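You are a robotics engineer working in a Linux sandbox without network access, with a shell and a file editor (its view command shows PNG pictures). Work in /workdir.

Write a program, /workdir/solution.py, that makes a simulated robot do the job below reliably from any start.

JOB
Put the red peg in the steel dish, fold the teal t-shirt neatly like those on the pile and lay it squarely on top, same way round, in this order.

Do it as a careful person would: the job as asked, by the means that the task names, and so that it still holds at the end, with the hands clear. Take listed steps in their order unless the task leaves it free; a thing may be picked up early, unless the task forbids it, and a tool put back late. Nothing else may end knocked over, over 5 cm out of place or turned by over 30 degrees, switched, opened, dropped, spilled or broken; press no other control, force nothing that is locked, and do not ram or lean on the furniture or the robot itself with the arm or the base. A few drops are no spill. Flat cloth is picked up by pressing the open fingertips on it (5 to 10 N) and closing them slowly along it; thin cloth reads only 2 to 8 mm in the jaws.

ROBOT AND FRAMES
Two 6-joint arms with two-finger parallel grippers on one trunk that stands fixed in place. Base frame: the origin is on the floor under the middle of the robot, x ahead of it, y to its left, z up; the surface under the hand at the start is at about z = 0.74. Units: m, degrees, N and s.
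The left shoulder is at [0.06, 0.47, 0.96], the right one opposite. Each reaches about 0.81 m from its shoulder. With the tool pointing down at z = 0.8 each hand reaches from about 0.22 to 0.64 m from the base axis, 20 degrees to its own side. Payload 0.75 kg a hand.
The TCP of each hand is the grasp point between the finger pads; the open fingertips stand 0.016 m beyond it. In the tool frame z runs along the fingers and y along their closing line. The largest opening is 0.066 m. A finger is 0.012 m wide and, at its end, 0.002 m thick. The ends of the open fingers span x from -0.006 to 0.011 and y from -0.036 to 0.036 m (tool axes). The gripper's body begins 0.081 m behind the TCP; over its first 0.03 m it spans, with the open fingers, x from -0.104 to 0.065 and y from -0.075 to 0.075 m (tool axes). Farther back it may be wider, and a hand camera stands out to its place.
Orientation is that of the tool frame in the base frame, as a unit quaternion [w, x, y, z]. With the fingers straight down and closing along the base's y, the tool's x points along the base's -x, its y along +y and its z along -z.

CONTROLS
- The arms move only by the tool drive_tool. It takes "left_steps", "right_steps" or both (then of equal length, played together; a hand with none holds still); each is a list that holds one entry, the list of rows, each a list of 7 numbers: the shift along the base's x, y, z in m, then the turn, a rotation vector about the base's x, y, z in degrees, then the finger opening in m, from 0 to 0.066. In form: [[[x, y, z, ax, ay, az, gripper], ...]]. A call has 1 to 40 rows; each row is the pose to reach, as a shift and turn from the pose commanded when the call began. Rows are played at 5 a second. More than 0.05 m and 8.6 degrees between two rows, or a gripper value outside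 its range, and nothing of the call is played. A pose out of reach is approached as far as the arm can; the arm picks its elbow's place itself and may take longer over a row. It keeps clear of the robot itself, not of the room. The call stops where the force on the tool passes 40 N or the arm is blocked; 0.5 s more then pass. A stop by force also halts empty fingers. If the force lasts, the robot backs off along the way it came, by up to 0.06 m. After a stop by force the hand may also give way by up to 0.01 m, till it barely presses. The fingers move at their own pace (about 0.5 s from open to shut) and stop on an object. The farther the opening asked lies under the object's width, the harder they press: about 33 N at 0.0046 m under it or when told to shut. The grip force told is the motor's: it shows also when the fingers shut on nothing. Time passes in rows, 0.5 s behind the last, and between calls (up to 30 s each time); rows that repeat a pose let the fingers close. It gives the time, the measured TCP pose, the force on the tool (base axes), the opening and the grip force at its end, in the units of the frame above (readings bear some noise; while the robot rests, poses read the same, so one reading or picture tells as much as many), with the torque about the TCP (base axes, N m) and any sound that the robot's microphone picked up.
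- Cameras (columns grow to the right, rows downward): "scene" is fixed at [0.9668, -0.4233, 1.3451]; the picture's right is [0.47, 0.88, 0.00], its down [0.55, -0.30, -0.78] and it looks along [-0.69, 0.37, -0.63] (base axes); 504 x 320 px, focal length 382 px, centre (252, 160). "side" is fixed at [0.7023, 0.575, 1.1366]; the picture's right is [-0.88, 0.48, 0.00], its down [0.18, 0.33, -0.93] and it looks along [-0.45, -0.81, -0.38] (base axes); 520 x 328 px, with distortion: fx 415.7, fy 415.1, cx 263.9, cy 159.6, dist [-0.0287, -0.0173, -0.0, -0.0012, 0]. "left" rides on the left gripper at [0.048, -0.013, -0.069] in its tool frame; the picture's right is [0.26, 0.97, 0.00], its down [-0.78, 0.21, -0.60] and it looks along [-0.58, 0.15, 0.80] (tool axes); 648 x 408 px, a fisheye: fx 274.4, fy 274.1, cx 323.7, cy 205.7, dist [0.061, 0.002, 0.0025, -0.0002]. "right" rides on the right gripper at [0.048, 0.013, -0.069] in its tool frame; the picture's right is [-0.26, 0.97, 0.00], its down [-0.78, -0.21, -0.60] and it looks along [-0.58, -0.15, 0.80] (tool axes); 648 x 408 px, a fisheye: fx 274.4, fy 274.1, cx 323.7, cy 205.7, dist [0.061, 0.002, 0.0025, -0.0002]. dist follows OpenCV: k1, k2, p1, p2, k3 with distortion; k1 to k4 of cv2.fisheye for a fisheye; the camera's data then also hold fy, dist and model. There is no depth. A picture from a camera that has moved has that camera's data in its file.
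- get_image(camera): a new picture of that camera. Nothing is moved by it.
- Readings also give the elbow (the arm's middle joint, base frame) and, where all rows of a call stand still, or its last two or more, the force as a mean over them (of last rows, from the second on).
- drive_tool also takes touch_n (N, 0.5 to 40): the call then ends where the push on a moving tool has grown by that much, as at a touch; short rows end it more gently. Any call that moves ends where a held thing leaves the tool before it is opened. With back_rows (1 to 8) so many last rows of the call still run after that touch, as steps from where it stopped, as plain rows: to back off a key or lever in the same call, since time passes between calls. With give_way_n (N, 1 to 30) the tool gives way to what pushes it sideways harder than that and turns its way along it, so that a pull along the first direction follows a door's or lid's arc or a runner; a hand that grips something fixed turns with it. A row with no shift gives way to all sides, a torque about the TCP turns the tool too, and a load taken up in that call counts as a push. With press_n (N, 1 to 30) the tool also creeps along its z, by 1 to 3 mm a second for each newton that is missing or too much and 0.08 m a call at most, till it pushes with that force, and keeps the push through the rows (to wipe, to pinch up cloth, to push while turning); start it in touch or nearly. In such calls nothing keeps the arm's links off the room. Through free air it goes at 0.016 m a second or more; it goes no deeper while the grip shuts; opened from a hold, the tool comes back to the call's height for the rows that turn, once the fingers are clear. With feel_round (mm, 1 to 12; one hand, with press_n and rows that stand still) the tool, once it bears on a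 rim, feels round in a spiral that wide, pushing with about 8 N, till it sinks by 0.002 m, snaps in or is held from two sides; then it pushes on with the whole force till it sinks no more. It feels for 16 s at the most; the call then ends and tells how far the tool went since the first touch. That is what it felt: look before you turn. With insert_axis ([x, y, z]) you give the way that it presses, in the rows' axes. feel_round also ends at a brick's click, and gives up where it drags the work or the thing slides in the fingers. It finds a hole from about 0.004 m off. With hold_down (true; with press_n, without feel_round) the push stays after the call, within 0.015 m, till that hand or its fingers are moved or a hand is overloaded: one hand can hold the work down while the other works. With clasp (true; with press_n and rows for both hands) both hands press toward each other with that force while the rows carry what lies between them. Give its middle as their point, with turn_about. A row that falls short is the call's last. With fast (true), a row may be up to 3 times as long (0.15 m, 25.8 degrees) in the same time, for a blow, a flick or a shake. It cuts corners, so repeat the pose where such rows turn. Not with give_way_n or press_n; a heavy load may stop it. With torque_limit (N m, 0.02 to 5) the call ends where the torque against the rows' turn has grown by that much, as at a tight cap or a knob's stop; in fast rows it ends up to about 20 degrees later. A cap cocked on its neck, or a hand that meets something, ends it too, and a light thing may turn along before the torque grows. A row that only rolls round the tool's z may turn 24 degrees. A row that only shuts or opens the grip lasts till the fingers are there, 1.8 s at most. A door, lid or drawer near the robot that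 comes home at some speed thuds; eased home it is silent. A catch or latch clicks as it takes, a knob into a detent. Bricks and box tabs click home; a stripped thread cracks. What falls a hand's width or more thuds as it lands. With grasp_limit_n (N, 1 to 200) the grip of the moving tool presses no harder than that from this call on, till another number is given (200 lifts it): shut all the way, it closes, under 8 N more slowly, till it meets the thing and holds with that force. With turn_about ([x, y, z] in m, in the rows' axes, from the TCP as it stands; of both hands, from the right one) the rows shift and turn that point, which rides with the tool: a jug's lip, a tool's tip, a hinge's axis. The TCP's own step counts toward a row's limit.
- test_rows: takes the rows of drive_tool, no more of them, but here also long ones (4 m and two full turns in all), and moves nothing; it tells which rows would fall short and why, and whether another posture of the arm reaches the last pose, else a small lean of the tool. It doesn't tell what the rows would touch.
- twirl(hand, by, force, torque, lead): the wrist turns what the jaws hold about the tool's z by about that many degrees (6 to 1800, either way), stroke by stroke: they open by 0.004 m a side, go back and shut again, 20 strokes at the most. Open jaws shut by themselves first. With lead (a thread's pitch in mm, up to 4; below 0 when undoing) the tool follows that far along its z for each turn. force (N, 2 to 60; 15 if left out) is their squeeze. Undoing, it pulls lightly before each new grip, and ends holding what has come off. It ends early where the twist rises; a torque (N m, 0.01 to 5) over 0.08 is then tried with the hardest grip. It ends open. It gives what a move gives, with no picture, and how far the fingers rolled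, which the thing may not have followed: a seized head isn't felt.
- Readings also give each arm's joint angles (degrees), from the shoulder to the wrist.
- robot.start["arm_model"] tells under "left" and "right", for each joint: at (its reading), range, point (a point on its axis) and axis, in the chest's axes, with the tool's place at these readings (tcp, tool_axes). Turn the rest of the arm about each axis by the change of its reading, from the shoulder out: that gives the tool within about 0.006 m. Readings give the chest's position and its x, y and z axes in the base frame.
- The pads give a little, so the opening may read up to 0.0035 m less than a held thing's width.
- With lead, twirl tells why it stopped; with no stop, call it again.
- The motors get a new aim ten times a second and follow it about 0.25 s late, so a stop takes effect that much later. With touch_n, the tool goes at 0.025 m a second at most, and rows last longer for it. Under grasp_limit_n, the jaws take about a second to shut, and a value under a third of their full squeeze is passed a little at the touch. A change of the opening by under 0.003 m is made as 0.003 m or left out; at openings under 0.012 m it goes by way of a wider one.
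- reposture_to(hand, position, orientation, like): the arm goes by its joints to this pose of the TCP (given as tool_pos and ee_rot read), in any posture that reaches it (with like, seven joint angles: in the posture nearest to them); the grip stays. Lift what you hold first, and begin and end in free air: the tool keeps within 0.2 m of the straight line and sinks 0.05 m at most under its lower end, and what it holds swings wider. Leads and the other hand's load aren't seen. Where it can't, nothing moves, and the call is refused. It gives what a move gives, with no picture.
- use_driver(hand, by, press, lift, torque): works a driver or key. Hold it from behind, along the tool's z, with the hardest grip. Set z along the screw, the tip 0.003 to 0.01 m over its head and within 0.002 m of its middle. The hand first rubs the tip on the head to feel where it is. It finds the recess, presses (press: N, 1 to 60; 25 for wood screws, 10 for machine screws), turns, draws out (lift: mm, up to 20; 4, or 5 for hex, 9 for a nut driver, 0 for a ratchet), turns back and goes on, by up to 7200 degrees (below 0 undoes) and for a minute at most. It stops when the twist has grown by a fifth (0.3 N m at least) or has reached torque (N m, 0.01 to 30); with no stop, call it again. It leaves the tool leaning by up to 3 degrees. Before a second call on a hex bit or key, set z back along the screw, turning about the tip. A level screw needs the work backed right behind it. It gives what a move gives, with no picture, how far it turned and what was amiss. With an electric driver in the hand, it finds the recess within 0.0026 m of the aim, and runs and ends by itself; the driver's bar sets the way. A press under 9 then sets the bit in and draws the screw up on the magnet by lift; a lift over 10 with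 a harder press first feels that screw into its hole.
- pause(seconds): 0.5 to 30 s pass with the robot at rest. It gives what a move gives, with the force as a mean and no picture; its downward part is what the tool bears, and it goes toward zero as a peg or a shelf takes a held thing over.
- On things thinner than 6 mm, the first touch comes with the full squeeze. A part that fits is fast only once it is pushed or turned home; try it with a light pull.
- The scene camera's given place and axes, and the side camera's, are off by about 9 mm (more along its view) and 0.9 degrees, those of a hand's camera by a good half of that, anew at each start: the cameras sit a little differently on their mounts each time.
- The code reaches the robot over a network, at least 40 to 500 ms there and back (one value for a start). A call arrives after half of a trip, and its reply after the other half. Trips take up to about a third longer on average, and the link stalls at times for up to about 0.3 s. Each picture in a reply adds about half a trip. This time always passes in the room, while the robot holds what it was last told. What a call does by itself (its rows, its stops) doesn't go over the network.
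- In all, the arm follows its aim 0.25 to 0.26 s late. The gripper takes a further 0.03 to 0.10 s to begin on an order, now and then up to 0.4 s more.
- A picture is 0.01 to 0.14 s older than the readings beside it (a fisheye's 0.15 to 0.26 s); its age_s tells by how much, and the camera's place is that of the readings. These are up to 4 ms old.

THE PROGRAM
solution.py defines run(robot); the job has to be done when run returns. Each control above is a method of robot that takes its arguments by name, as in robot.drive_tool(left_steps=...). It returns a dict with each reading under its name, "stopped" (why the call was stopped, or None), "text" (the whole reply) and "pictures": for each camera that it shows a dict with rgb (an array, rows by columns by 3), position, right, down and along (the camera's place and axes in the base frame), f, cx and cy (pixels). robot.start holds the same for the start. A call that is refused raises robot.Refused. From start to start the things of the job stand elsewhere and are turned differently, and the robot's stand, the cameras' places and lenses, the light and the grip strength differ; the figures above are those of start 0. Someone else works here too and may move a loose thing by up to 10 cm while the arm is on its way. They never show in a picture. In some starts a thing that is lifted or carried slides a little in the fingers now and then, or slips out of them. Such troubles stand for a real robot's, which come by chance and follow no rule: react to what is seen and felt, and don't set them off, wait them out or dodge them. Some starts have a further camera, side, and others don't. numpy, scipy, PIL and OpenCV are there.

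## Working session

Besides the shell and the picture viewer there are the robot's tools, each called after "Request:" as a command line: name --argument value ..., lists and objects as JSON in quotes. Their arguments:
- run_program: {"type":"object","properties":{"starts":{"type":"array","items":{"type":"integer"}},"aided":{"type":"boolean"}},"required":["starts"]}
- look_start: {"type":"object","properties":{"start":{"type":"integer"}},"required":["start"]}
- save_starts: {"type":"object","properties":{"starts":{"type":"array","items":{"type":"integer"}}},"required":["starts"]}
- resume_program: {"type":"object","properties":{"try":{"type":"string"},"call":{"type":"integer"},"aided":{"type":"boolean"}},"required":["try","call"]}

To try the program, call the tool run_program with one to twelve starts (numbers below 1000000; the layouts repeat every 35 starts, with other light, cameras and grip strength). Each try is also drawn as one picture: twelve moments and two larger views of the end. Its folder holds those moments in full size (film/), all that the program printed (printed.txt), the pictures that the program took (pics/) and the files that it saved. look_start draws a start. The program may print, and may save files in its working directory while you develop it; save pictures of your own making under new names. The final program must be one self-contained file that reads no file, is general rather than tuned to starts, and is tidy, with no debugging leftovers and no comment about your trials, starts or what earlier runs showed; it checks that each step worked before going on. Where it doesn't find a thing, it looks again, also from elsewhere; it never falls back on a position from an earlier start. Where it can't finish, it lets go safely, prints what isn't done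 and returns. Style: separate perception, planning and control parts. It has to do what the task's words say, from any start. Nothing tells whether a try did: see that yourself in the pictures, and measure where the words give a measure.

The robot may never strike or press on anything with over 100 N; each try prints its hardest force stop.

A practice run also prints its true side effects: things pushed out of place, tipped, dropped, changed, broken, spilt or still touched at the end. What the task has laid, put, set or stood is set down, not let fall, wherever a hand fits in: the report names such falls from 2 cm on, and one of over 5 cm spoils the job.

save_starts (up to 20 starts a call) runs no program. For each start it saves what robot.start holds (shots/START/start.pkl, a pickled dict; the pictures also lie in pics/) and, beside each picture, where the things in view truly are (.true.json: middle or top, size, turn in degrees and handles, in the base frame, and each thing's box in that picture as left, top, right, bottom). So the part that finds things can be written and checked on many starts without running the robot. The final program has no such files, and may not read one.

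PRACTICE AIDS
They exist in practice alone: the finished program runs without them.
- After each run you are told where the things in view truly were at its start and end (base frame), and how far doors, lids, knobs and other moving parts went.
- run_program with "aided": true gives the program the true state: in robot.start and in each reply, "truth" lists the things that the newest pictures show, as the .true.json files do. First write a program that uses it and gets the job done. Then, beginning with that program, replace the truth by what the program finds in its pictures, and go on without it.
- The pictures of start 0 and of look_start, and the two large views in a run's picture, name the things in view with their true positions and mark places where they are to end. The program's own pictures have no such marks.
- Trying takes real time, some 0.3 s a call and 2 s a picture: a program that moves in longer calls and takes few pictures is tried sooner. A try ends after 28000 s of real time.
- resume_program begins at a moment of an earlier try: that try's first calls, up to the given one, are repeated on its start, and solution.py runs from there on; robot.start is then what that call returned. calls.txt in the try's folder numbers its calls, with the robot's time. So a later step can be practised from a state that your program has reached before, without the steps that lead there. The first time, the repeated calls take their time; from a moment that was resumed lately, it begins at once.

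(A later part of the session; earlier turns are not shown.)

Request:
run_program --starts '[24,25,26,27,28,29,30,31,32,33,34,0]' --aided true

```text
start 24: the program ran to its end; ended at 303 s after 205 calls; force stops 0; side effects: none; picture: runs/025_start24/film.png
truly, at the start (base frame, m): red peg middle [0.315, -0.142, 0.748], turned 170.0 degrees; tee dish top [0.56, -0.35, 0.744], turned -90.0 degrees; teal t-shirt middle [0.501, 0.132, 0.742], its own corners (two of the hem, then the upper outer ends) [[0.289, -0.058, 0.742], [0.253, 0.273, 0.742], [0.588, 0.396, 0.743], [0.642, -0.106, 0.743]], the middle of its top edge [0.703, 0.154, 0.742], 100% lying open; folded orange t-shirt middle [0.344, -0.418, 0.792], turned -89.0 degrees; folded yellow t-shirt middle [0.357, -0.418, 0.771], turned -88.0 degrees; folded red t-shirt middle [0.349, -0.415, 0.75], turned -90.0 degrees; steel dish middle [0.56, -0.35, 0.754], turned -90.0 degrees
truly, at the end (base frame, m): red peg middle [0.552, -0.346, 0.752], turned 88.0 degrees; tee dish top [0.56, -0.35, 0.744], turned -90.0 degrees; teal t-shirt middle [0.349, -0.416, 0.814], its own corners (two of the hem, then the upper outer ends) [[0.463, -0.37, 0.81], [0.46, -0.496, 0.813], [0.383, -0.354, 0.816], [0.394, -0.485, 0.813]], the middle of its top edge [0.457, -0.404, 0.813], 27% lying open; steel dish middle [0.56, -0.35, 0.754], turned -90.0 degrees; folded orange t-shirt middle [0.35, -0.42, 0.792], turned -90.0 degrees; folded yellow t-shirt middle [0.361, -0.42, 0.771], turned -90.0 degrees; folded red t-shirt middle [0.358, -0.42, 0.75], turned -91.0 degrees; green key cap middle [0.37, 0.485, 0.75], turned 180.0 degrees; silver key cap middle [0.295, 0.485, 0.75], turned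 180.0 degrees; red peg box middle [0.43, -0.605, 0.755], turned -3.0 degrees; silver key cap middle [0.37, 0.54, 0.75], turned 180.0 degrees; silver key cap middle [0.295, 0.54, 0.75], turned 180.0 degrees; black display block middle [0.465, 0.54, 0.746], turned -90.0 degrees; purple whitener bottle middle [0.53, -0.71, 0.775], turned -90.0 degrees; silver key cap middle [0.37, 0.595, 0.75], turned 180.0 degrees; red key cap middle [0.295, 0.595, 0.75], turned 180.0 degrees
truly, parts that move: brown carton left wall turns from 90 (shut) to 0 (open) degrees: 2 at the start, 2 to 2 on the way, 2 at the end; brown carton left bottom flap turns from 90 (shut) to 0 (open) degrees: 0 at the start, 0 to 0 on the way, 0 at the end; brown carton left top flap turns from 90 (shut) to 0 (open) degrees: 0 at the start, 0 to 0 on the way, 0 at the end
Done.

start 25: the program ran to its end; ended at 359 s after 205 calls; force stops 0; side effects: none; picture: runs/025_start25/film.png
truly, at the start (base frame, m): red peg middle [0.349, -0.073, 0.748], turned 162.0 degrees; tee dish top [0.56, -0.3, 0.744], turned -90.0 degrees; teal t-shirt middle [0.471, 0.161, 0.742], its own corners (two of the hem, then the upper outer ends) [[0.265, -0.036, 0.742], [0.219, 0.293, 0.742], [0.55, 0.427, 0.743], [0.62, -0.073, 0.743]], the middle of its top edge [0.672, 0.189, 0.742], 100% lying open; folded orange t-shirt middle [0.353, -0.376, 0.792], turned -96.0 degrees; folded yellow t-shirt middle [0.363, -0.383, 0.771], turned -95.0 degrees; folded red t-shirt middle [0.358, -0.379, 0.75], turned -98.0 degrees; steel dish middle [0.56, -0.3, 0.754], turned -90.0 degrees
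truly, at the end (base frame, m): red peg middle [0.553, -0.296, 0.752], turned 89.0 degrees; tee dish top [0.56, -0.3, 0.744], turned -90.0 degrees; teal t-shirt middle [0.339, -0.371, 0.815], its own corners (two of the hem, then the upper outer ends) [[0.435, -0.343, 0.807], [0.431, -0.448, 0.807], [0.386, -0.334, 0.815], [0.366, -0.452, 0.813]], the middle of its top edge [0.454, -0.388, 0.804], 27% lying open; steel dish middle [0.56, -0.3, 0.754], turned -90.0 degrees; folded orange t-shirt middle [0.344, -0.38, 0.792], turned -99.0 degrees; folded yellow t-shirt middle [0.354, -0.388, 0.771], turned -98.0 degrees; folded red t-shirt middle [0.35, -0.387, 0.75], turned -99.0 degrees; red peg box middle [0.43, -0.555, 0.755], turned -3.0 degrees; green key cap middle [0.37, 0.535, 0.75], turned 180.0 degrees; silver key cap middle [0.295, 0.535, 0.75], turned 180.0 degrees; purple whitener bottle middle [0.53, -0.66, 0.775], turned -90.0 degrees; yellow laundry soap middle [0.295, -0.555, 0.755], turned 3.0 degrees; green starch box middle [0.42, -0.65, 0.756], turned 1.0 degrees; black display block middle [0.465, 0.59, 0.746], turned -90.0 degrees
truly, parts that move: brown carton left wall turns from 90 (shut) to 0 (open) degrees: 2 at the start, 2 to 2 on the way, 2 at the end; brown carton left bottom flap turns from 90 (shut) to 0 (open) degrees: 0 at the start, 0 to 0 on the way, 0 at the end; brown carton left top flap turns from 90 (shut) to 0 (open) degrees: 0 at the start, 0 to 0 on the way, 0 at the end
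Done.

start 26: the program ran to its end; ended at 329 s after 205 calls; force stops 0; side effects: none; picture: runs/025_start26/film.png
truly, at the start (base frame, m): red peg middle [0.338, -0.153, 0.748], turned -95.0 degrees; tee dish top [0.56, -0.35, 0.744], turned -90.0 degrees; teal t-shirt middle [0.49, 0.128, 0.742], its own corners (two of the hem, then the upper outer ends) [[0.285, -0.071, 0.742], [0.237, 0.259, 0.742], [0.567, 0.394, 0.743], [0.64, -0.105, 0.743]], the middle of its top edge [0.691, 0.157, 0.742], 100% lying open; folded orange t-shirt middle [0.354, -0.408, 0.792], turned -88.0 degrees; folded yellow t-shirt middle [0.367, -0.407, 0.771], turned -87.0 degrees; folded red t-shirt middle [0.359, -0.404, 0.75], turned -90.0 degrees; steel dish middle [0.56, -0.35, 0.754], turned -90.0 degrees
truly, at the end (base frame, m): red peg middle [0.552, -0.351, 0.752], turned 88.0 degrees; tee dish top [0.56, -0.35, 0.744], turned -90.0 degrees; teal t-shirt middle [0.349, -0.405, 0.816], its own corners (two of the hem, then the upper outer ends) [[0.447, -0.39, 0.812], [0.453, -0.49, 0.809], [0.393, -0.352, 0.816], [0.387, -0.471, 0.813]], the middle of its top edge [0.458, -0.388, 0.812], 27% lying open; steel dish middle [0.56, -0.35, 0.754], turned -90.0 degrees; folded orange t-shirt middle [0.357, -0.411, 0.792], turned -90.0 degrees; folded yellow t-shirt middle [0.37, -0.411, 0.771], turned -89.0 degrees; folded red t-shirt middle [0.366, -0.411, 0.75], turned -90.0 degrees; green key cap middle [0.37, 0.485, 0.75], turned 180.0 degrees; silver key cap middle [0.295, 0.485, 0.75], turned 180.0 degrees; red peg box middle [0.43, -0.605, 0.755], turned -3.0 degrees; silver key cap middle [0.37, 0.54, 0.75], turned 180.0 degrees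; silver key cap middle [0.295, 0.54, 0.75], turned 180.0 degrees; black display block middle [0.465, 0.54, 0.746], turned -90.0 degrees; purple whitener bottle middle [0.53, -0.71, 0.775], turned -90.0 degrees; yellow laundry soap middle [0.295, -0.605, 0.755], turned 3.0 degrees; green starch box middle [0.42, -0.7, 0.756], turned 1.0 degrees
truly, parts that move: brown carton left wall turns from 90 (shut) to 0 (open) degrees: 2 at the start, 2 to 2 on the way, 2 at the end; brown carton left bottom flap turns from 90 (shut) to 0 (open) degrees: 0 at the start, 0 to 0 on the way, 0 at the end
Done.

start 27: the program ran to its end; ended at 297 s after 207 calls; force stops 1, the hardest at 45 N; side effects: none; picture: runs/025_start27/film.png
truly, at the start (base frame, m): red peg middle [0.257, -0.21, 0.748], turned -60.0 degrees; tee dish top [0.56, -0.35, 0.744], turned -90.0 degrees; teal t-shirt middle [0.491, 0.108, 0.742], its own corners (two of the hem, then the upper outer ends) [[0.275, -0.078, 0.742], [0.246, 0.254, 0.742], [0.584, 0.37, 0.743], [0.627, -0.133, 0.743]], the middle of its top edge [0.693, 0.126, 0.742], 100% lying open; folded orange t-shirt middle [0.341, -0.435, 0.792], turned -88.0 degrees; folded yellow t-shirt middle [0.354, -0.435, 0.771], turned -87.0 degrees; folded red t-shirt middle [0.347, -0.431, 0.75], turned -90.0 degrees; steel dish middle [0.56, -0.35, 0.754], turned -90.0 degrees; red peg box middle [0.43, -0.605, 0.755], turned -3.0 degrees; yellow laundry soap middle [0.295, -0.605, 0.755], turned 3.0 degrees
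truly, at the end (base frame, m): red peg middle [0.553, -0.345, 0.752], turned -92.0 degrees; tee dish top [0.56, -0.35, 0.744], turned -90.0 degrees; teal t-shirt middle [0.351, -0.432, 0.814], its own corners (two of the hem, then the upper outer ends) [[0.444, -0.38, 0.807], [0.441, -0.526, 0.811], [0.409, -0.409, 0.813], [0.406, -0.477, 0.812]], the middle of its top edge [0.465, -0.433, 0.796], 29% lying open; steel dish middle [0.56, -0.35, 0.754], turned -90.0 degrees; folded orange t-shirt middle [0.345, -0.435, 0.792], turned -90.0 degrees; folded yellow t-shirt middle [0.357, -0.435, 0.771], turned -90.0 degrees; folded red t-shirt middle [0.354, -0.435, 0.75], turned -90.0 degrees; green key cap middle [0.37, 0.485, 0.75], turned 180.0 degrees; silver key cap middle [0.295, 0.485, 0.75], turned 180.0 degrees; red peg box middle [0.43, -0.605, 0.755], turned -3.0 degrees; silver key cap middle [0.37, 0.54, 0.75], turned 180.0 degrees; black display block middle [0.465, 0.54, 0.746], turned -90.0 degrees; purple whitener bottle middle [0.53, -0.71, 0.775], turned -90.0 degrees; silver key cap middle [0.37, 0.595, 0.75], turned 180.0 degrees; red key cap middle [0.295, 0.595, 0.75], turned 180.0 degrees; yellow laundry soap middle [0.295, -0.605, 0.755], turned 3.0 degrees
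truly, parts that move: brown carton left wall turns from 90 (shut) to 0 (open) degrees: 2 at the start, 2 to 2 on the way, 2 at the end; brown carton left bottom flap turns from 90 (shut) to 0 (open) degrees: 0 at the start, 0 to 0 on the way, 0 at the end; brown carton left top flap turns from 90 (shut) to 0 (open) degrees: 0 at the start, 0 to 0 on the way, 0 at the end
Done.

start 28: the program ran to its end; ended at 346 s after 205 calls; force stops 0; side effects: none; picture: runs/025_start28/film.png
truly, at the start (base frame, m): red peg middle [0.324, -0.194, 0.748], turned -35.0 degrees; tee dish top [0.56, -0.35, 0.744], turned -90.0 degrees; teal t-shirt middle [0.498, 0.15, 0.742], its own corners (two of the hem, then the upper outer ends) [[0.283, -0.037, 0.742], [0.252, 0.295, 0.742], [0.589, 0.412, 0.743], [0.636, -0.09, 0.743]], the middle of its top edge [0.7, 0.169, 0.742], 100% lying open; folded orange t-shirt middle [0.341, -0.406, 0.792], turned -91.0 degrees; folded yellow t-shirt middle [0.353, -0.407, 0.771], turned -90.0 degrees; folded red t-shirt middle [0.346, -0.404, 0.75], turned -92.0 degrees; steel dish middle [0.56, -0.35, 0.754], turned -90.0 degrees; green key cap middle [0.37, 0.485, 0.75], turned 180.0 degrees; silver key cap middle [0.295, 0.485, 0.75], turned 180.0 degrees
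truly, at the end (base frame, m): red peg middle [0.554, -0.347, 0.752], turned -87.0 degrees; tee dish top [0.556, -0.351, 0.744], turned -90.0 degrees; teal t-shirt middle [0.35, -0.399, 0.813], its own corners (two of the hem, then the upper outer ends) [[0.442, -0.323, 0.808], [0.438, -0.496, 0.814], [0.392, -0.339, 0.818], [0.41, -0.452, 0.808]], the middle of its top edge [0.466, -0.404, 0.799], 29% lying open; steel dish middle [0.556, -0.351, 0.754], turned -90.0 degrees; folded orange t-shirt middle [0.348, -0.4, 0.792], turned -93.0 degrees; folded yellow t-shirt middle [0.359, -0.403, 0.771], turned -93.0 degrees; folded red t-shirt middle [0.355, -0.404, 0.75], turned -93.0 degrees; green key cap middle [0.37, 0.485, 0.75], turned 180.0 degrees; silver key cap middle [0.295, 0.485, 0.75], turned 180.0 degrees; red peg box middle [0.43, -0.605, 0.755], turned -3.0 degrees; silver key cap middle [0.37, 0.54, 0.75], turned 180.0 degrees; silver key cap middle [0.295, 0.54, 0.75], turned 180.0 degrees; black display block middle [0.465, 0.54, 0.746], turned -90.0 degrees; purple whitener bottle middle [0.53, -0.71, 0.775], turned -90.0 degrees; yellow laundry soap middle [0.295, -0.605, 0.755], turned 3.0 degrees; silver key cap middle [0.37, 0.595, 0.75], turned 180.0 degrees
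truly, parts that move: brown carton left wall turns from 90 (shut) to 0 (open) degrees: 2 at the start, 2 to 2 on the way, 2 at the end; brown carton left bottom flap turns from 90 (shut) to 0 (open) degrees: 0 at the start, 0 to 0 on the way, 0 at the end; brown carton left top flap turns from 90 (shut) to 0 (open) degrees: 0 at the start, 0 to 0 on the way, 0 at the end
Done.

start 29: the program ran to its end; ended at 301 s after 206 calls; force stops 0; side effects: none; picture: runs/025_start29/film.png
truly, at the start (base frame, m): red peg middle [0.345, -0.155, 0.748], turned 178.0 degrees; tee dish top [0.56, -0.35, 0.744], turned -90.0 degrees; teal t-shirt middle [0.486, 0.114, 0.742], its own corners (two of the hem, then the upper outer ends) [[0.292, -0.095, 0.742], [0.226, 0.232, 0.742], [0.549, 0.384, 0.743], [0.648, -0.111, 0.743]], the middle of its top edge [0.685, 0.154, 0.742], 100% lying open; folded orange t-shirt middle [0.352, -0.445, 0.792], turned -90.0 degrees; folded yellow t-shirt middle [0.365, -0.446, 0.771], turned -89.0 degrees; folded red t-shirt middle [0.356, -0.442, 0.75], turned -91.0 degrees; steel dish middle [0.56, -0.35, 0.754], turned -90.0 degrees
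truly, at the end (base frame, m): red peg middle [0.553, -0.347, 0.752], turned 90.0 degrees; tee dish top [0.559, -0.35, 0.744], turned -90.0 degrees; teal t-shirt middle [0.354, -0.44, 0.813], its own corners (two of the hem, then the upper outer ends) [[0.434, -0.362, 0.806], [0.441, -0.507, 0.809], [0.401, -0.401, 0.814], [0.423, -0.487, 0.811]], the middle of its top edge [0.475, -0.447, 0.793], 30% lying open; steel dish middle [0.559, -0.35, 0.754], turned -90.0 degrees; folded orange t-shirt middle [0.355, -0.444, 0.792], turned -90.0 degrees; folded yellow t-shirt middle [0.367, -0.443, 0.771], turned -90.0 degrees; folded red t-shirt middle [0.364, -0.443, 0.75], turned -90.0 degrees; red peg box middle [0.43, -0.605, 0.755], turned -3.0 degrees; black display block middle [0.465, 0.54, 0.746], turned -90.0 degrees; purple whitener bottle middle [0.53, -0.71, 0.775], turned -90.0 degrees; yellow laundry soap middle [0.295, -0.608, 0.755], turned 2.0 degrees; green starch box middle [0.42, -0.7, 0.756], turned 1.0 degrees
truly, parts that move: brown carton left wall turns from 90 (shut) to 0 (open) degrees: 2 at the start, 2 to 2 on the way, 2 at the end; brown carton left bottom flap turns from 90 (shut) to 0 (open) degrees: 0 at the start, 0 to 0 on the way, 0 at the end; brown carton left top flap turns from 90 (shut) to 0 (open) degrees: 0 at the start, 0 to 0 on the way, 0 at the end
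Done.

start 30: the program ran to its end; ended at 341 s after 231 calls; force stops 6, the hardest at 57 N; side effects: none; picture: runs/025_start30/film.png
truly, at the start (base frame, m): red peg middle [0.389, -0.111, 0.748], turned -7.0 degrees; tee dish top [0.56, -0.3, 0.744], turned -90.0 degrees; teal t-shirt middle [0.453, 0.127, 0.742], its own corners (two of the hem, then the upper outer ends) [[0.246, -0.069, 0.742], [0.202, 0.261, 0.742], [0.534, 0.392, 0.743], [0.6, -0.108, 0.743]], the middle of its top edge [0.654, 0.153, 0.742], 100% lying open; folded orange t-shirt middle [0.349, -0.401, 0.792], turned -85.0 degrees; folded yellow t-shirt middle [0.362, -0.397, 0.771], turned -84.0 degrees; folded red t-shirt middle [0.356, -0.394, 0.75], turned -86.0 degrees; steel dish middle [0.56, -0.3, 0.754], turned -90.0 degrees; green key cap middle [0.37, 0.535, 0.75], turned 180.0 degrees; silver key cap middle [0.295, 0.535, 0.75], turned 180.0 degrees
truly, at the end (base frame, m): red peg middle [0.551, -0.304, 0.752], turned -88.0 degrees; tee dish top [0.557, -0.301, 0.744], turned -90.0 degrees; teal t-shirt middle [0.34, -0.399, 0.814], its own corners (two of the hem, then the upper outer ends) [[0.441, -0.33, 0.807], [0.447, -0.454, 0.808], [0.373, -0.34, 0.816], [0.378, -0.471, 0.816]], the middle of its top edge [0.455, -0.404, 0.804], 27% lying open; steel dish middle [0.557, -0.301, 0.754], turned -90.0 degrees; folded orange t-shirt middle [0.358, -0.401, 0.792], turned -85.0 degrees; folded yellow t-shirt middle [0.371, -0.397, 0.771], turned -85.0 degrees; folded red t-shirt middle [0.367, -0.397, 0.75], turned -86.0 degrees; red peg box middle [0.431, -0.561, 0.755], turned -7.0 degrees; purple whitener bottle middle [0.53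, -0.66, 0.775], turned -90.0 degrees; yellow laundry soap middle [0.298, -0.565, 0.755], turned -6.0 degrees; green starch box middle [0.42, -0.65, 0.756], turned 1.0 degrees
truly, parts that move: brown carton left wall turns from 90 (shut) to 0 (open) degrees: 2 at the start, 2 to 2 on the way, 2 at the end; brown carton left bottom flap turns from 90 (shut) to 0 (open) degrees: 0 at the start, 0 to 0 on the way, 0 at the end; brown carton left top flap turns from 90 (shut) to 0 (open) degrees: 0 at the start, 0 to 0 on the way, 0 at the end; brown carton front top flap turns from 90 (shut) to 0 (open) degrees: 0 at the start, 0 to 0 on the way, 0 at the end
Done.

start 31: the program ran to its end; ended at 398 s after 231 calls; force stops 0; side effects: none; picture: runs/025_start31/film.png
truly, at the start (base frame, m): red peg middle [0.446, -0.184, 0.748], turned -12.0 degrees; tee dish top [0.56, -0.35, 0.744], turned -90.0 degrees; teal t-shirt middle [0.504, 0.151, 0.742], its own corners (two of the hem, then the upper outer ends) [[0.306, -0.054, 0.742], [0.247, 0.274, 0.742], [0.57, 0.418, 0.742], [0.662, -0.077, 0.743]], the middle of its top edge [0.704, 0.187, 0.742], 100% lying open; folded orange t-shirt middle [0.343, -0.404, 0.792], turned -90.0 degrees; folded yellow t-shirt middle [0.356, -0.405, 0.771], turned -89.0 degrees; folded red t-shirt middle [0.348, -0.402, 0.75], turned -92.0 degrees; steel dish middle [0.56, -0.35, 0.754], turned -90.0 degrees
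truly, at the end (base frame, m): red peg middle [0.553, -0.346, 0.752], turned -92.0 degrees; tee dish top [0.56, -0.35, 0.744], turned -90.0 degrees; teal t-shirt middle [0.336, -0.4, 0.82], its own corners (two of the hem, then the upper outer ends) [[0.431, -0.36, 0.809], [0.402, -0.454, 0.817], [0.381, -0.387, 0.812], [0.383, -0.447, 0.831]], the middle of its top edge [0.454, -0.404, 0.804], 27% lying open; steel dish middle [0.56, -0.35, 0.754], turned -90.0 degrees; folded orange t-shirt middle [0.346, -0.401, 0.792], turned -93.0 degrees; folded yellow t-shirt middle [0.357, -0.404, 0.771], turned -92.0 degrees; folded red t-shirt middle [0.353, -0.404, 0.75], turned -93.0 degrees; silver key cap middle [0.295, 0.485, 0.75], turned 180.0 degrees; green key cap middle [0.37, 0.485, 0.75], turned 180.0 degrees; red peg box middle [0.43, -0.605, 0.755], turned -3.0 degrees; silver key cap middle [0.295, 0.54, 0.75], turned 180.0 degrees; silver key cap middle [0.37, 0.54, 0.75], turned 180.0 degrees; black display block middle [0.465, 0.54, 0.746], turned -90.0 degrees; purple whitener bottle middle [0.53, -0.71, 0.775], turned -90.0 degrees; red key cap middle [0.295, 0.595, 0.75], turned 180.0 degrees; silver key cap middle [0.37, 0.595, 0.75], turned 180.0 degrees
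truly, parts that move: brown carton left wall turns from 90 (shut) to 0 (open) degrees: 2 at the start, 2 to 2 on the way, 2 at the end; brown carton left bottom flap turns from 90 (shut) to 0 (open) degrees: 0 at the start, 0 to 0 on the way, 0 at the end
Done.

start 32: the program ran to its end; ended at 465 s after 242 calls; force stops 0; side effects: none; picture: runs/025_start32/film.png
truly, at the start (base frame, m): red peg middle [0.408, -0.106, 0.748], turned -176.0 degrees; tee dish top [0.56, -0.35, 0.744], turned -90.0 degrees; teal t-shirt middle [0.451, 0.127, 0.742], its own corners (two of the hem, then the upper outer ends) [[0.246, -0.071, 0.742], [0.198, 0.259, 0.742], [0.529, 0.393, 0.743], [0.601, -0.107, 0.743]], the middle of its top edge [0.652, 0.156, 0.742], 100% lying open; folded orange t-shirt middle [0.353, -0.396, 0.792], turned -88.0 degrees; folded yellow t-shirt middle [0.366, -0.395, 0.771], turned -87.0 degrees; folded red t-shirt middle [0.359, -0.392, 0.75], turned -89.0 degrees; steel dish middle [0.56, -0.35, 0.754], turned -90.0 degrees; red peg box middle [0.43, -0.605, 0.755], turned -3.0 degrees
truly, at the end (base frame, m): red peg middle [0.555, -0.338, 0.752], turned 94.0 degrees; tee dish top [0.561, -0.339, 0.744], turned -91.0 degrees; teal t-shirt middle [0.32, -0.394, 0.814], its own corners (two of the hem, then the upper outer ends) [[0.411, -0.371, 0.807], [0.406, -0.406, 0.811], [0.373, -0.345, 0.817], [0.379, -0.458, 0.813]], the middle of its top edge [0.437, -0.414, 0.804], 27% lying open; steel dish middle [0.561, -0.339, 0.754], turned -91.0 degrees; folded orange t-shirt middle [0.353, -0.391, 0.792], turned -90.0 degrees; folded yellow t-shirt middle [0.365, -0.392, 0.771], turned -90.0 degrees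; folded red t-shirt middle [0.36, -0.392, 0.75], turned -91.0 degrees; green key cap middle [0.37, 0.485, 0.75], turned 180.0 degrees; silver key cap middle [0.295, 0.485, 0.75], turned 180.0 degrees; red peg box middle [0.43, -0.605, 0.755], turned -3.0 degrees; silver key cap middle [0.37, 0.54, 0.75], turned 180.0 degrees; silver key cap middle [0.295, 0.54, 0.75], turned 180.0 degrees; black display block middle [0.465, 0.54, 0.746], turned -90.0 degrees; purple whitener bottle middle [0.53, -0.71, 0.775], turned -90.0 degrees; silver key cap middle [0.37, 0.595, 0.75], turned 180.0 degrees; red key cap middle [0.295, 0.595, 0.75], turned 180.0 degrees
truly, parts that move: brown carton left wall turns from 90 (shut) to 0 (open) degrees: 2 at the start, 2 to 2 on the way, 2 at the end; brown carton left bottom flap turns from 90 (shut) to 0 (open) degrees: 0 at the start, 0 to 0 on the way, 0 at the end
Done.

start 33: the program ran to its end; ended at 319 s after 205 calls; force stops 0; side effects: none; picture: runs/025_start33/film.png
truly, at the start (base frame, m): red peg middle [0.488, -0.14, 0.748], turned -123.0 degrees; tee dish top [0.56, -0.35, 0.744], turned -90.0 degrees; teal t-shirt middle [0.498, 0.144, 0.742], its own corners (two of the hem, then the upper outer ends) [[0.286, -0.046, 0.742], [0.25, 0.285, 0.742], [0.585, 0.408, 0.743], [0.64, -0.094, 0.743]], the middle of its top edge [0.7, 0.167, 0.742], 100% lying open; folded orange t-shirt middle [0.349, -0.423, 0.792], turned -87.0 degrees; folded yellow t-shirt middle [0.361, -0.422, 0.771], turned -86.0 degrees; folded red t-shirt middle [0.355, -0.419, 0.75], turned -89.0 degrees; steel dish middle [0.56, -0.35, 0.754], turned -90.0 degrees
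truly, at the end (base frame, m): red peg middle [0.554, -0.349, 0.752], turned 89.0 degrees; tee dish top [0.561, -0.35, 0.744], turned -90.0 degrees; teal t-shirt middle [0.353, -0.425, 0.814], its own corners (two of the hem, then the upper outer ends) [[0.45, -0.381, 0.81], [0.442, -0.483, 0.809], [0.408, -0.376, 0.818], [0.414, -0.48, 0.817]], the middle of its top edge [0.468, -0.425, 0.803], 27% lying open; steel dish middle [0.561, -0.35, 0.754], turned -90.0 degrees; folded orange t-shirt middle [0.355, -0.427, 0.792], turned -89.0 degrees; folded yellow t-shirt middle [0.368, -0.426, 0.771], turned -89.0 degrees; folded red t-shirt middle [0.365, -0.426, 0.75], turned -89.0 degrees; green key cap middle [0.37, 0.485, 0.75], turned 180.0 degrees; silver key cap middle [0.295, 0.485, 0.75], turned 180.0 degrees; red peg box middle [0.43, -0.605, 0.755], turned -3.0 degrees; silver key cap middle [0.37, 0.54, 0.75], turned 180.0 degrees; silver key cap middle [0.295, 0.54, 0.75], turned 180.0 degrees; black display block middle [0.465, 0.54, 0.746], turned -90.0 degrees; purple whitener bottle middle [0.53, -0.71, 0.775], turned -90.0 degrees; yellow laundry soap middle [0.295, -0.605, 0.755], turned 3.0 degrees; silver key cap middle [0.37, 0.595, 0.75], turned 180.0 degrees
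truly, parts that move: brown carton left wall turns from 90 (shut) to 0 (open) degrees: 2 at the start, 2 to 2 on the way, 2 at the end; brown carton left bottom flap turns from 90 (shut) to 0 (open) degrees: 0 at the start, 0 to 0 on the way, 0 at the end; brown carton left top flap turns from 90 (shut) to 0 (open) degrees: 0 at the start, 0 to 0 on the way, 0 at the end
Done.

start 34: the program ran to its end; ended at 320 s after 215 calls; force stops 1, the hardest at 40 N; side effects: none; picture: runs/025_start34/film.png
truly, at the start (base frame, m): red peg middle [0.463, -0.172, 0.748], turned -5.0 degrees; tee dish top [0.51, -0.35, 0.744], turned -90.0 degrees; teal t-shirt middle [0.463, 0.118, 0.742], its own corners (two of the hem, then the upper outer ends) [[0.239, -0.059, 0.742], [0.224, 0.274, 0.742], [0.566, 0.376, 0.743], [0.589, -0.129, 0.743]], the middle of its top edge [0.666, 0.127, 0.742], 100% lying open; folded orange t-shirt middle [0.294, -0.402, 0.792], turned -93.0 degrees; folded yellow t-shirt middle [0.304, -0.406, 0.771], turned -92.0 degrees; folded red t-shirt middle [0.298, -0.402, 0.75], turned -94.0 degrees; red peg box middle [0.38, -0.605, 0.755], turned -3.0 degrees; steel dish middle [0.51, -0.35, 0.754], turned -90.0 degrees; yellow laundry soap middle [0.245, -0.605, 0.755], turned 3.0 degrees; green starch box middle [0.37, -0.7, 0.756], turned 1.0 degrees; purple whitener bottle middle [0.48, -0.71, 0.775], turned -90.0 degrees; blue detergent bar middle [0.24, -0.7, 0.753], turned -2.0 degrees
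truly, at the end (base frame, m): red peg middle [0.502, -0.351, 0.752], turned -88.0 degrees; tee dish top [0.508, -0.35, 0.744], turned -90.0 degrees; teal t-shirt middle [0.299, -0.395, 0.815], its own corners (two of the hem, then the upper outer ends) [[0.395, -0.357, 0.807], [0.381, -0.479, 0.807], [0.346, -0.354, 0.815], [0.345, -0.461, 0.82]], the middle of its top edge [0.417, -0.406, 0.804], 29% lying open; steel dish middle [0.508, -0.35, 0.754], turned -90.0 degrees; folded orange t-shirt middle [0.308, -0.401, 0.792], turned -95.0 degrees; folded yellow t-shirt middle [0.319, -0.405, 0.771], turned -95.0 degrees; folded red t-shirt middle [0.315, -0.405, 0.75], turned -95.0 degrees; silver key cap middle [0.245, 0.485, 0.75], turned 180.0 degrees; red peg box middle [0.38, -0.605, 0.755], turned -3.0 degrees; black display block middle [0.415, 0.54, 0.746], turned -90.0 degrees; purple whitener bottle middle [0.48, -0.71, 0.775], turned -90.0 degrees; yellow laundry soap middle [0.245, -0.605, 0.755], turned 3.0 degrees; green starch box middle [0.37, -0.7, 0.756], turned 1.0 degrees
truly, parts that move: brown carton left wall turns from 90 (shut) to 0 (open) degrees: 2 at the start, 2 to 2 on the way, 2 at the end; brown carton left bottom flap turns from 90 (shut) to 0 (open) degrees: 0 at the start, 0 to 0 on the way, 0 at the end
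Done.

start 0: the program ran to its end; ended at 390 s after 205 calls; force stops 0; side effects: none; picture: runs/025_start0/film.png
truly, at the start (base frame, m): red peg middle [0.318, -0.205, 0.748], turned -177.0 degrees; tee dish top [0.56, -0.35, 0.744], turned -90.0 degrees; teal t-shirt middle [0.492, 0.151, 0.742], its own corners (two of the hem, then the upper outer ends) [[0.312, -0.07, 0.742], [0.225, 0.252, 0.742], [0.537, 0.425, 0.743], [0.668, -0.062, 0.743]], the middle of its top edge [0.688, 0.204, 0.742], 100% lying open; folded orange t-shirt middle [0.345, -0.433, 0.792], turned -87.0 degrees; folded yellow t-shirt middle [0.358, -0.431, 0.771], turned -86.0 degrees; steel dish middle [0.56, -0.35, 0.754], turned -90.0 degrees; folded red t-shirt middle [0.351, -0.428, 0.75], turned -89.0 degrees; red peg box middle [0.43, -0.605, 0.755], turned -3.0 degrees; yellow laundry soap middle [0.295, -0.605, 0.755], turned 3.0 degrees; green starch box middle [0.42, -0.7, 0.756], turned 1.0 degrees; purple whitener bottle middle [0.53, -0.71, 0.775], turned -90.0 degrees
truly, at the end (base frame, m): red peg middle [0.555, -0.349, 0.752], turned 89.0 degrees; tee dish top [0.559, -0.35, 0.744], turned -90.0 degrees; teal t-shirt middle [0.339, -0.422, 0.816], its own corners (two of the hem, then the upper outer ends) [[0.447, -0.397, 0.807], [0.439, -0.466, 0.812], [0.373, -0.361, 0.816], [0.38, -0.449, 0.809]], the middle of its top edge [0.447, -0.406, 0.809], 25% lying open; steel dish middle [0.559, -0.35, 0.754], turned -90.0 degrees; folded orange t-shirt middle [0.356, -0.429, 0.792], turned -90.0 degrees; folded yellow t-shirt middle [0.369, -0.428, 0.771], turned -89.0 degrees; folded red t-shirt middle [0.365, -0.428, 0.75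], turned -89.0 degrees; green key cap middle [0.37, 0.485, 0.75], turned 180.0 degrees; silver key cap middle [0.295, 0.485, 0.75], turned 180.0 degrees; red peg box middle [0.43, -0.605, 0.755], turned -3.0 degrees; silver key cap middle [0.37, 0.54, 0.75], turned 180.0 degrees; silver key cap middle [0.295, 0.54, 0.75], turned 180.0 degrees; black display block middle [0.465, 0.54, 0.746], turned -90.0 degrees; purple whitener bottle middle [0.53, -0.71, 0.775], turned -90.0 degrees; silver key cap middle [0.37, 0.595, 0.75], turned 180.0 degrees; red key cap middle [0.295, 0.595, 0.75], turned 180.0 degrees
truly, parts that move: brown carton left wall turns from 90 (shut) to 0 (open) degrees: 2 at the start, 2 to 2 on the way, 2 at the end; brown carton left bottom flap turns from 90 (shut) to 0 (open) degrees: 0 at the start, 0 to 0 on the way, 0 at the end; brown carton left top flap turns from 90 (shut) to 0 (open) degrees: 0 at the start, 0 to 0 on the way, 0 at the end
Done.
```

```bash
cd /workdir; S=24,25,26,27,28,29,30,31,32,33,34,0; python3 tools/endtab.py 025 $S FINAL; for s in ${S//,/ }; do echo "== $s"; awk '/^==/{t=$0} /LAND|OVERHANG|MISSED|SLIPPED|OFF|!!/{print t, $0}' runs/025_start$s/log.txt | cut -c1-130; done; python3 tools/result.py 025 $S 4 1.25 "on pile"
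```

```text
025 24 ( -93  -78  14) ( 101  -98  10) (  96  100  -5) (-102   73  14) | hem ( 113   49   8) ( 110  -76  10) | neck ( 107   15  10) top 35 1 [[11, 0], [8, 0]] comb:.038
025 25 ( -93  -75  10) (  96  -80  10) ( 102   90  -3) (-105   83  16) | hem (  84   50   5) (  96  -53   5) | neck ( 109    9   2) top 38 1 [[11, -6], [7, -6]] 
025 26 ( -97  -74  10) (  89  -89   9) (  92   99   0) (-104   80  14) | hem (  90   20  10) (  96  -79   7) | neck ( 101   22  10) top 36 1 [[13, 0], [9, 0]] comb:.038
025 27 ( -86  -81  12) ( 105 -105  12) ( 111   98  -4) ( -90   84  25) | hem (  99   54   5) (  96  -91   9) | neck ( 120    2  -6) top 38 1 [[12, 0], [9, 0]] bb:.038
025 28 ( -88  -88  12) ( 104  -86   1) ( 107   90   4) ( -98   80  15) | hem (  89   81   6) (  94  -91  11) | neck ( 118    2  -3) top 32 1 [[11, -2], [7, -4]] comb:.038
025 29 ( -92  -90  16) ( 103  -93   1) ( 109   97 -11) ( -95   86  13) | hem (  79   82   4) (  86  -63   7) | neck ( 120   -3  -9) top 40 1 [[12, 1], [9, 1]] 
025 30 (-113  -74  16) (  74  -98  11) (  97   78   6) (-107   81  21) | hem (  88   63   5) (  84  -60   6) | neck (  96  -11   2) top 39 1 [[13, 3], [9, 3]] comb:.038
025 31 ( -99  -80  10) ( 101  -93  -2) (  99   83  10) ( -99   86  22) | hem (  82   45   7) (  58  -49  14) | neck ( 108    2   2) top 45 1 [[11, -2], [7, -3]] comb:.03,bb:.038
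025 32 (-136  -76  10) (  69 -102   4) (  84   77  10) (-111   82  15) | hem (  57   20   5) (  53  -15   9) | neck (  84  -22   2) top 34 2 [[12, -1], [7, -1]] comb:.038
025 33 ( -95  -77  12) (  95  -96   7) ( 103   98   6) ( -97   80  19) | hem (  95   44   8) (  86  -57   7) | neck ( 113    0   1) top 34 1 [[13, 1], [10, 1]] bb:.038
025 34 (-106  -80  16) (  99  -86   7) ( 101   96   7) (-110   80  11) | hem (  82   51   5) (  79  -71   5) | neck ( 109    4   2) top 35 1 [[11, -3], [7, -3]] comb:.03,bb:.038
025  0 (-106  -75  26) (  91  -68  15) (  77  102  14) (-111   78  21) | hem (  91   31   5) (  83  -37  10) | neck (  91   22   7) top 39 1 [[13, 1], [9, 1]] comb:.038
== 24
== half landed   LAND [array([0.381, 0.062]), array([ 0.375, -0.066])] slant [-4, 9]
== laying   OVERHANG -0.001 skew -1.0
== on pile   OFF [0.009 0.006] 3 size 0.163 0.23
== 25
== half landed   LAND [array([0.379, 0.066]), array([ 0.37 , -0.068])] slant [-4, 9]
== laying   OVERHANG -0.007 skew -1.0
== on pile   OFF [0.006 0.009] -1 size 0.162 0.225
== 26
== half landed   LAND [array([0.379, 0.067]), array([ 0.369, -0.069])] slant [-4, 8]
== laying   OVERHANG -0.001 skew -1.0
== on pile   OFF [0.008 0.01 ] 1 size 0.16 0.225
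== 27
== half landed   LAND [array([0.38 , 0.065]), array([ 0.371, -0.068])] slant [-4, 9]
== push   !! False stopped in row 4 (right hand): the force on the tool passed its limit at 45 N (the readings are from after the 
== laying   OVERHANG 0.006 skew -1.0
== on pile   OFF [0.016 0.003] 0 size 0.172 0.224
== 28
== half landed   LAND [array([0.385, 0.072]), array([ 0.38 , -0.073])] slant [-5, 11]
== laying   OVERHANG 0.011 skew -1.0
== on pile   OFF [ 0.008 -0.002] 0 size 0.168 0.231
== 29
== half landed   LAND [array([0.378, 0.066]), array([ 0.368, -0.072])] slant [-4, 5]
== laying   OVERHANG -0.001 skew -1.0
== on pile   OFF [0.01  0.007] -3 size 0.172 0.226
== 30
== half landed   LAND [array([0.385, 0.07 ]), array([ 0.378, -0.073])] slant [-5, 9]
== push   !! False stopped in row 3 (right hand): the force on the tool passed its limit at 54 N (the readings are from after the 
== push   !! False stopped in row 3 (right hand): the force on the tool passed its limit at 50 N (the readings are from after the 
== push   !! False stopped in row 3 (right hand): the force on the tool passed its limit at 52 N (the readings are from after the 
== push   !! False stopped in row 3 (right hand): the force on the tool passed its limit at 51 N (the readings are from after the 
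== push   !! False stopped in row 3 (right hand): the force on the tool passed its limit at 57 N (the readings are from after the 
== push   !! False stopped in row 3 (right hand): the force on the tool passed its limit at 50 N (the readings are from after the 
== laying   OVERHANG 0.001 skew -1.0
== on pile   OFF [-0.005 -0.005] -5 size 0.157 0.225
== 31
== near pinch   MISSED ['right']
== half pinch   !! False stopped in row 5 (left hand): the held thing left the tool; the commanded pose is now the measured one ['
== half pinch   SLIPPED
== half landed   LAND [array([0.374, 0.052]), array([ 0.369, -0.056])] slant [-3, 12]
== laying   OVERHANG -0.0 skew -1.0
== on pile   OFF [0.003 0.004] 1 size 0.166 0.23
== 32
== near pinch   MISSED ['right']
== half landed   LAND [array([0.382, 0.064]), array([ 0.373, -0.069])] slant [-5, 10]
== laying   OVERHANG 0.013 skew -1.0
== laying   OVERHANG 0.01 skew 2.8
== on pile   OFF [-0.019 -0.009] -8 size 0.175 0.231
== 33
== half landed   LAND [array([0.373, 0.06 ]), array([ 0.364, -0.063])] slant [-3, 8]
== laying   OVERHANG -0.003 skew -1.0
== on pile   OFF [0.009 0.002] -2 size 0.16 0.232
== 34
== near pinch   MISSED ['right']
== half landed   LAND [array([0.375, 0.063]), array([ 0.366, -0.069])] slant [-4, 9]
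== push   !! False stopped in row 4 (right hand): the force on the tool passed its limit at 40 N (the readings are from after the 
== laying   OVERHANG -0.007 skew -1.0
== on pile   OFF [ 0.008 -0.002] -1 size 0.18 0.226
== 0
== half landed   LAND [array([0.382, 0.058]), array([ 0.376, -0.065])] slant [-4, 16]
== laying   OVERHANG -0.006 skew -1.0
== on pile   OFF [-0.007  0.01 ] 3 size 0.16 0.225
```

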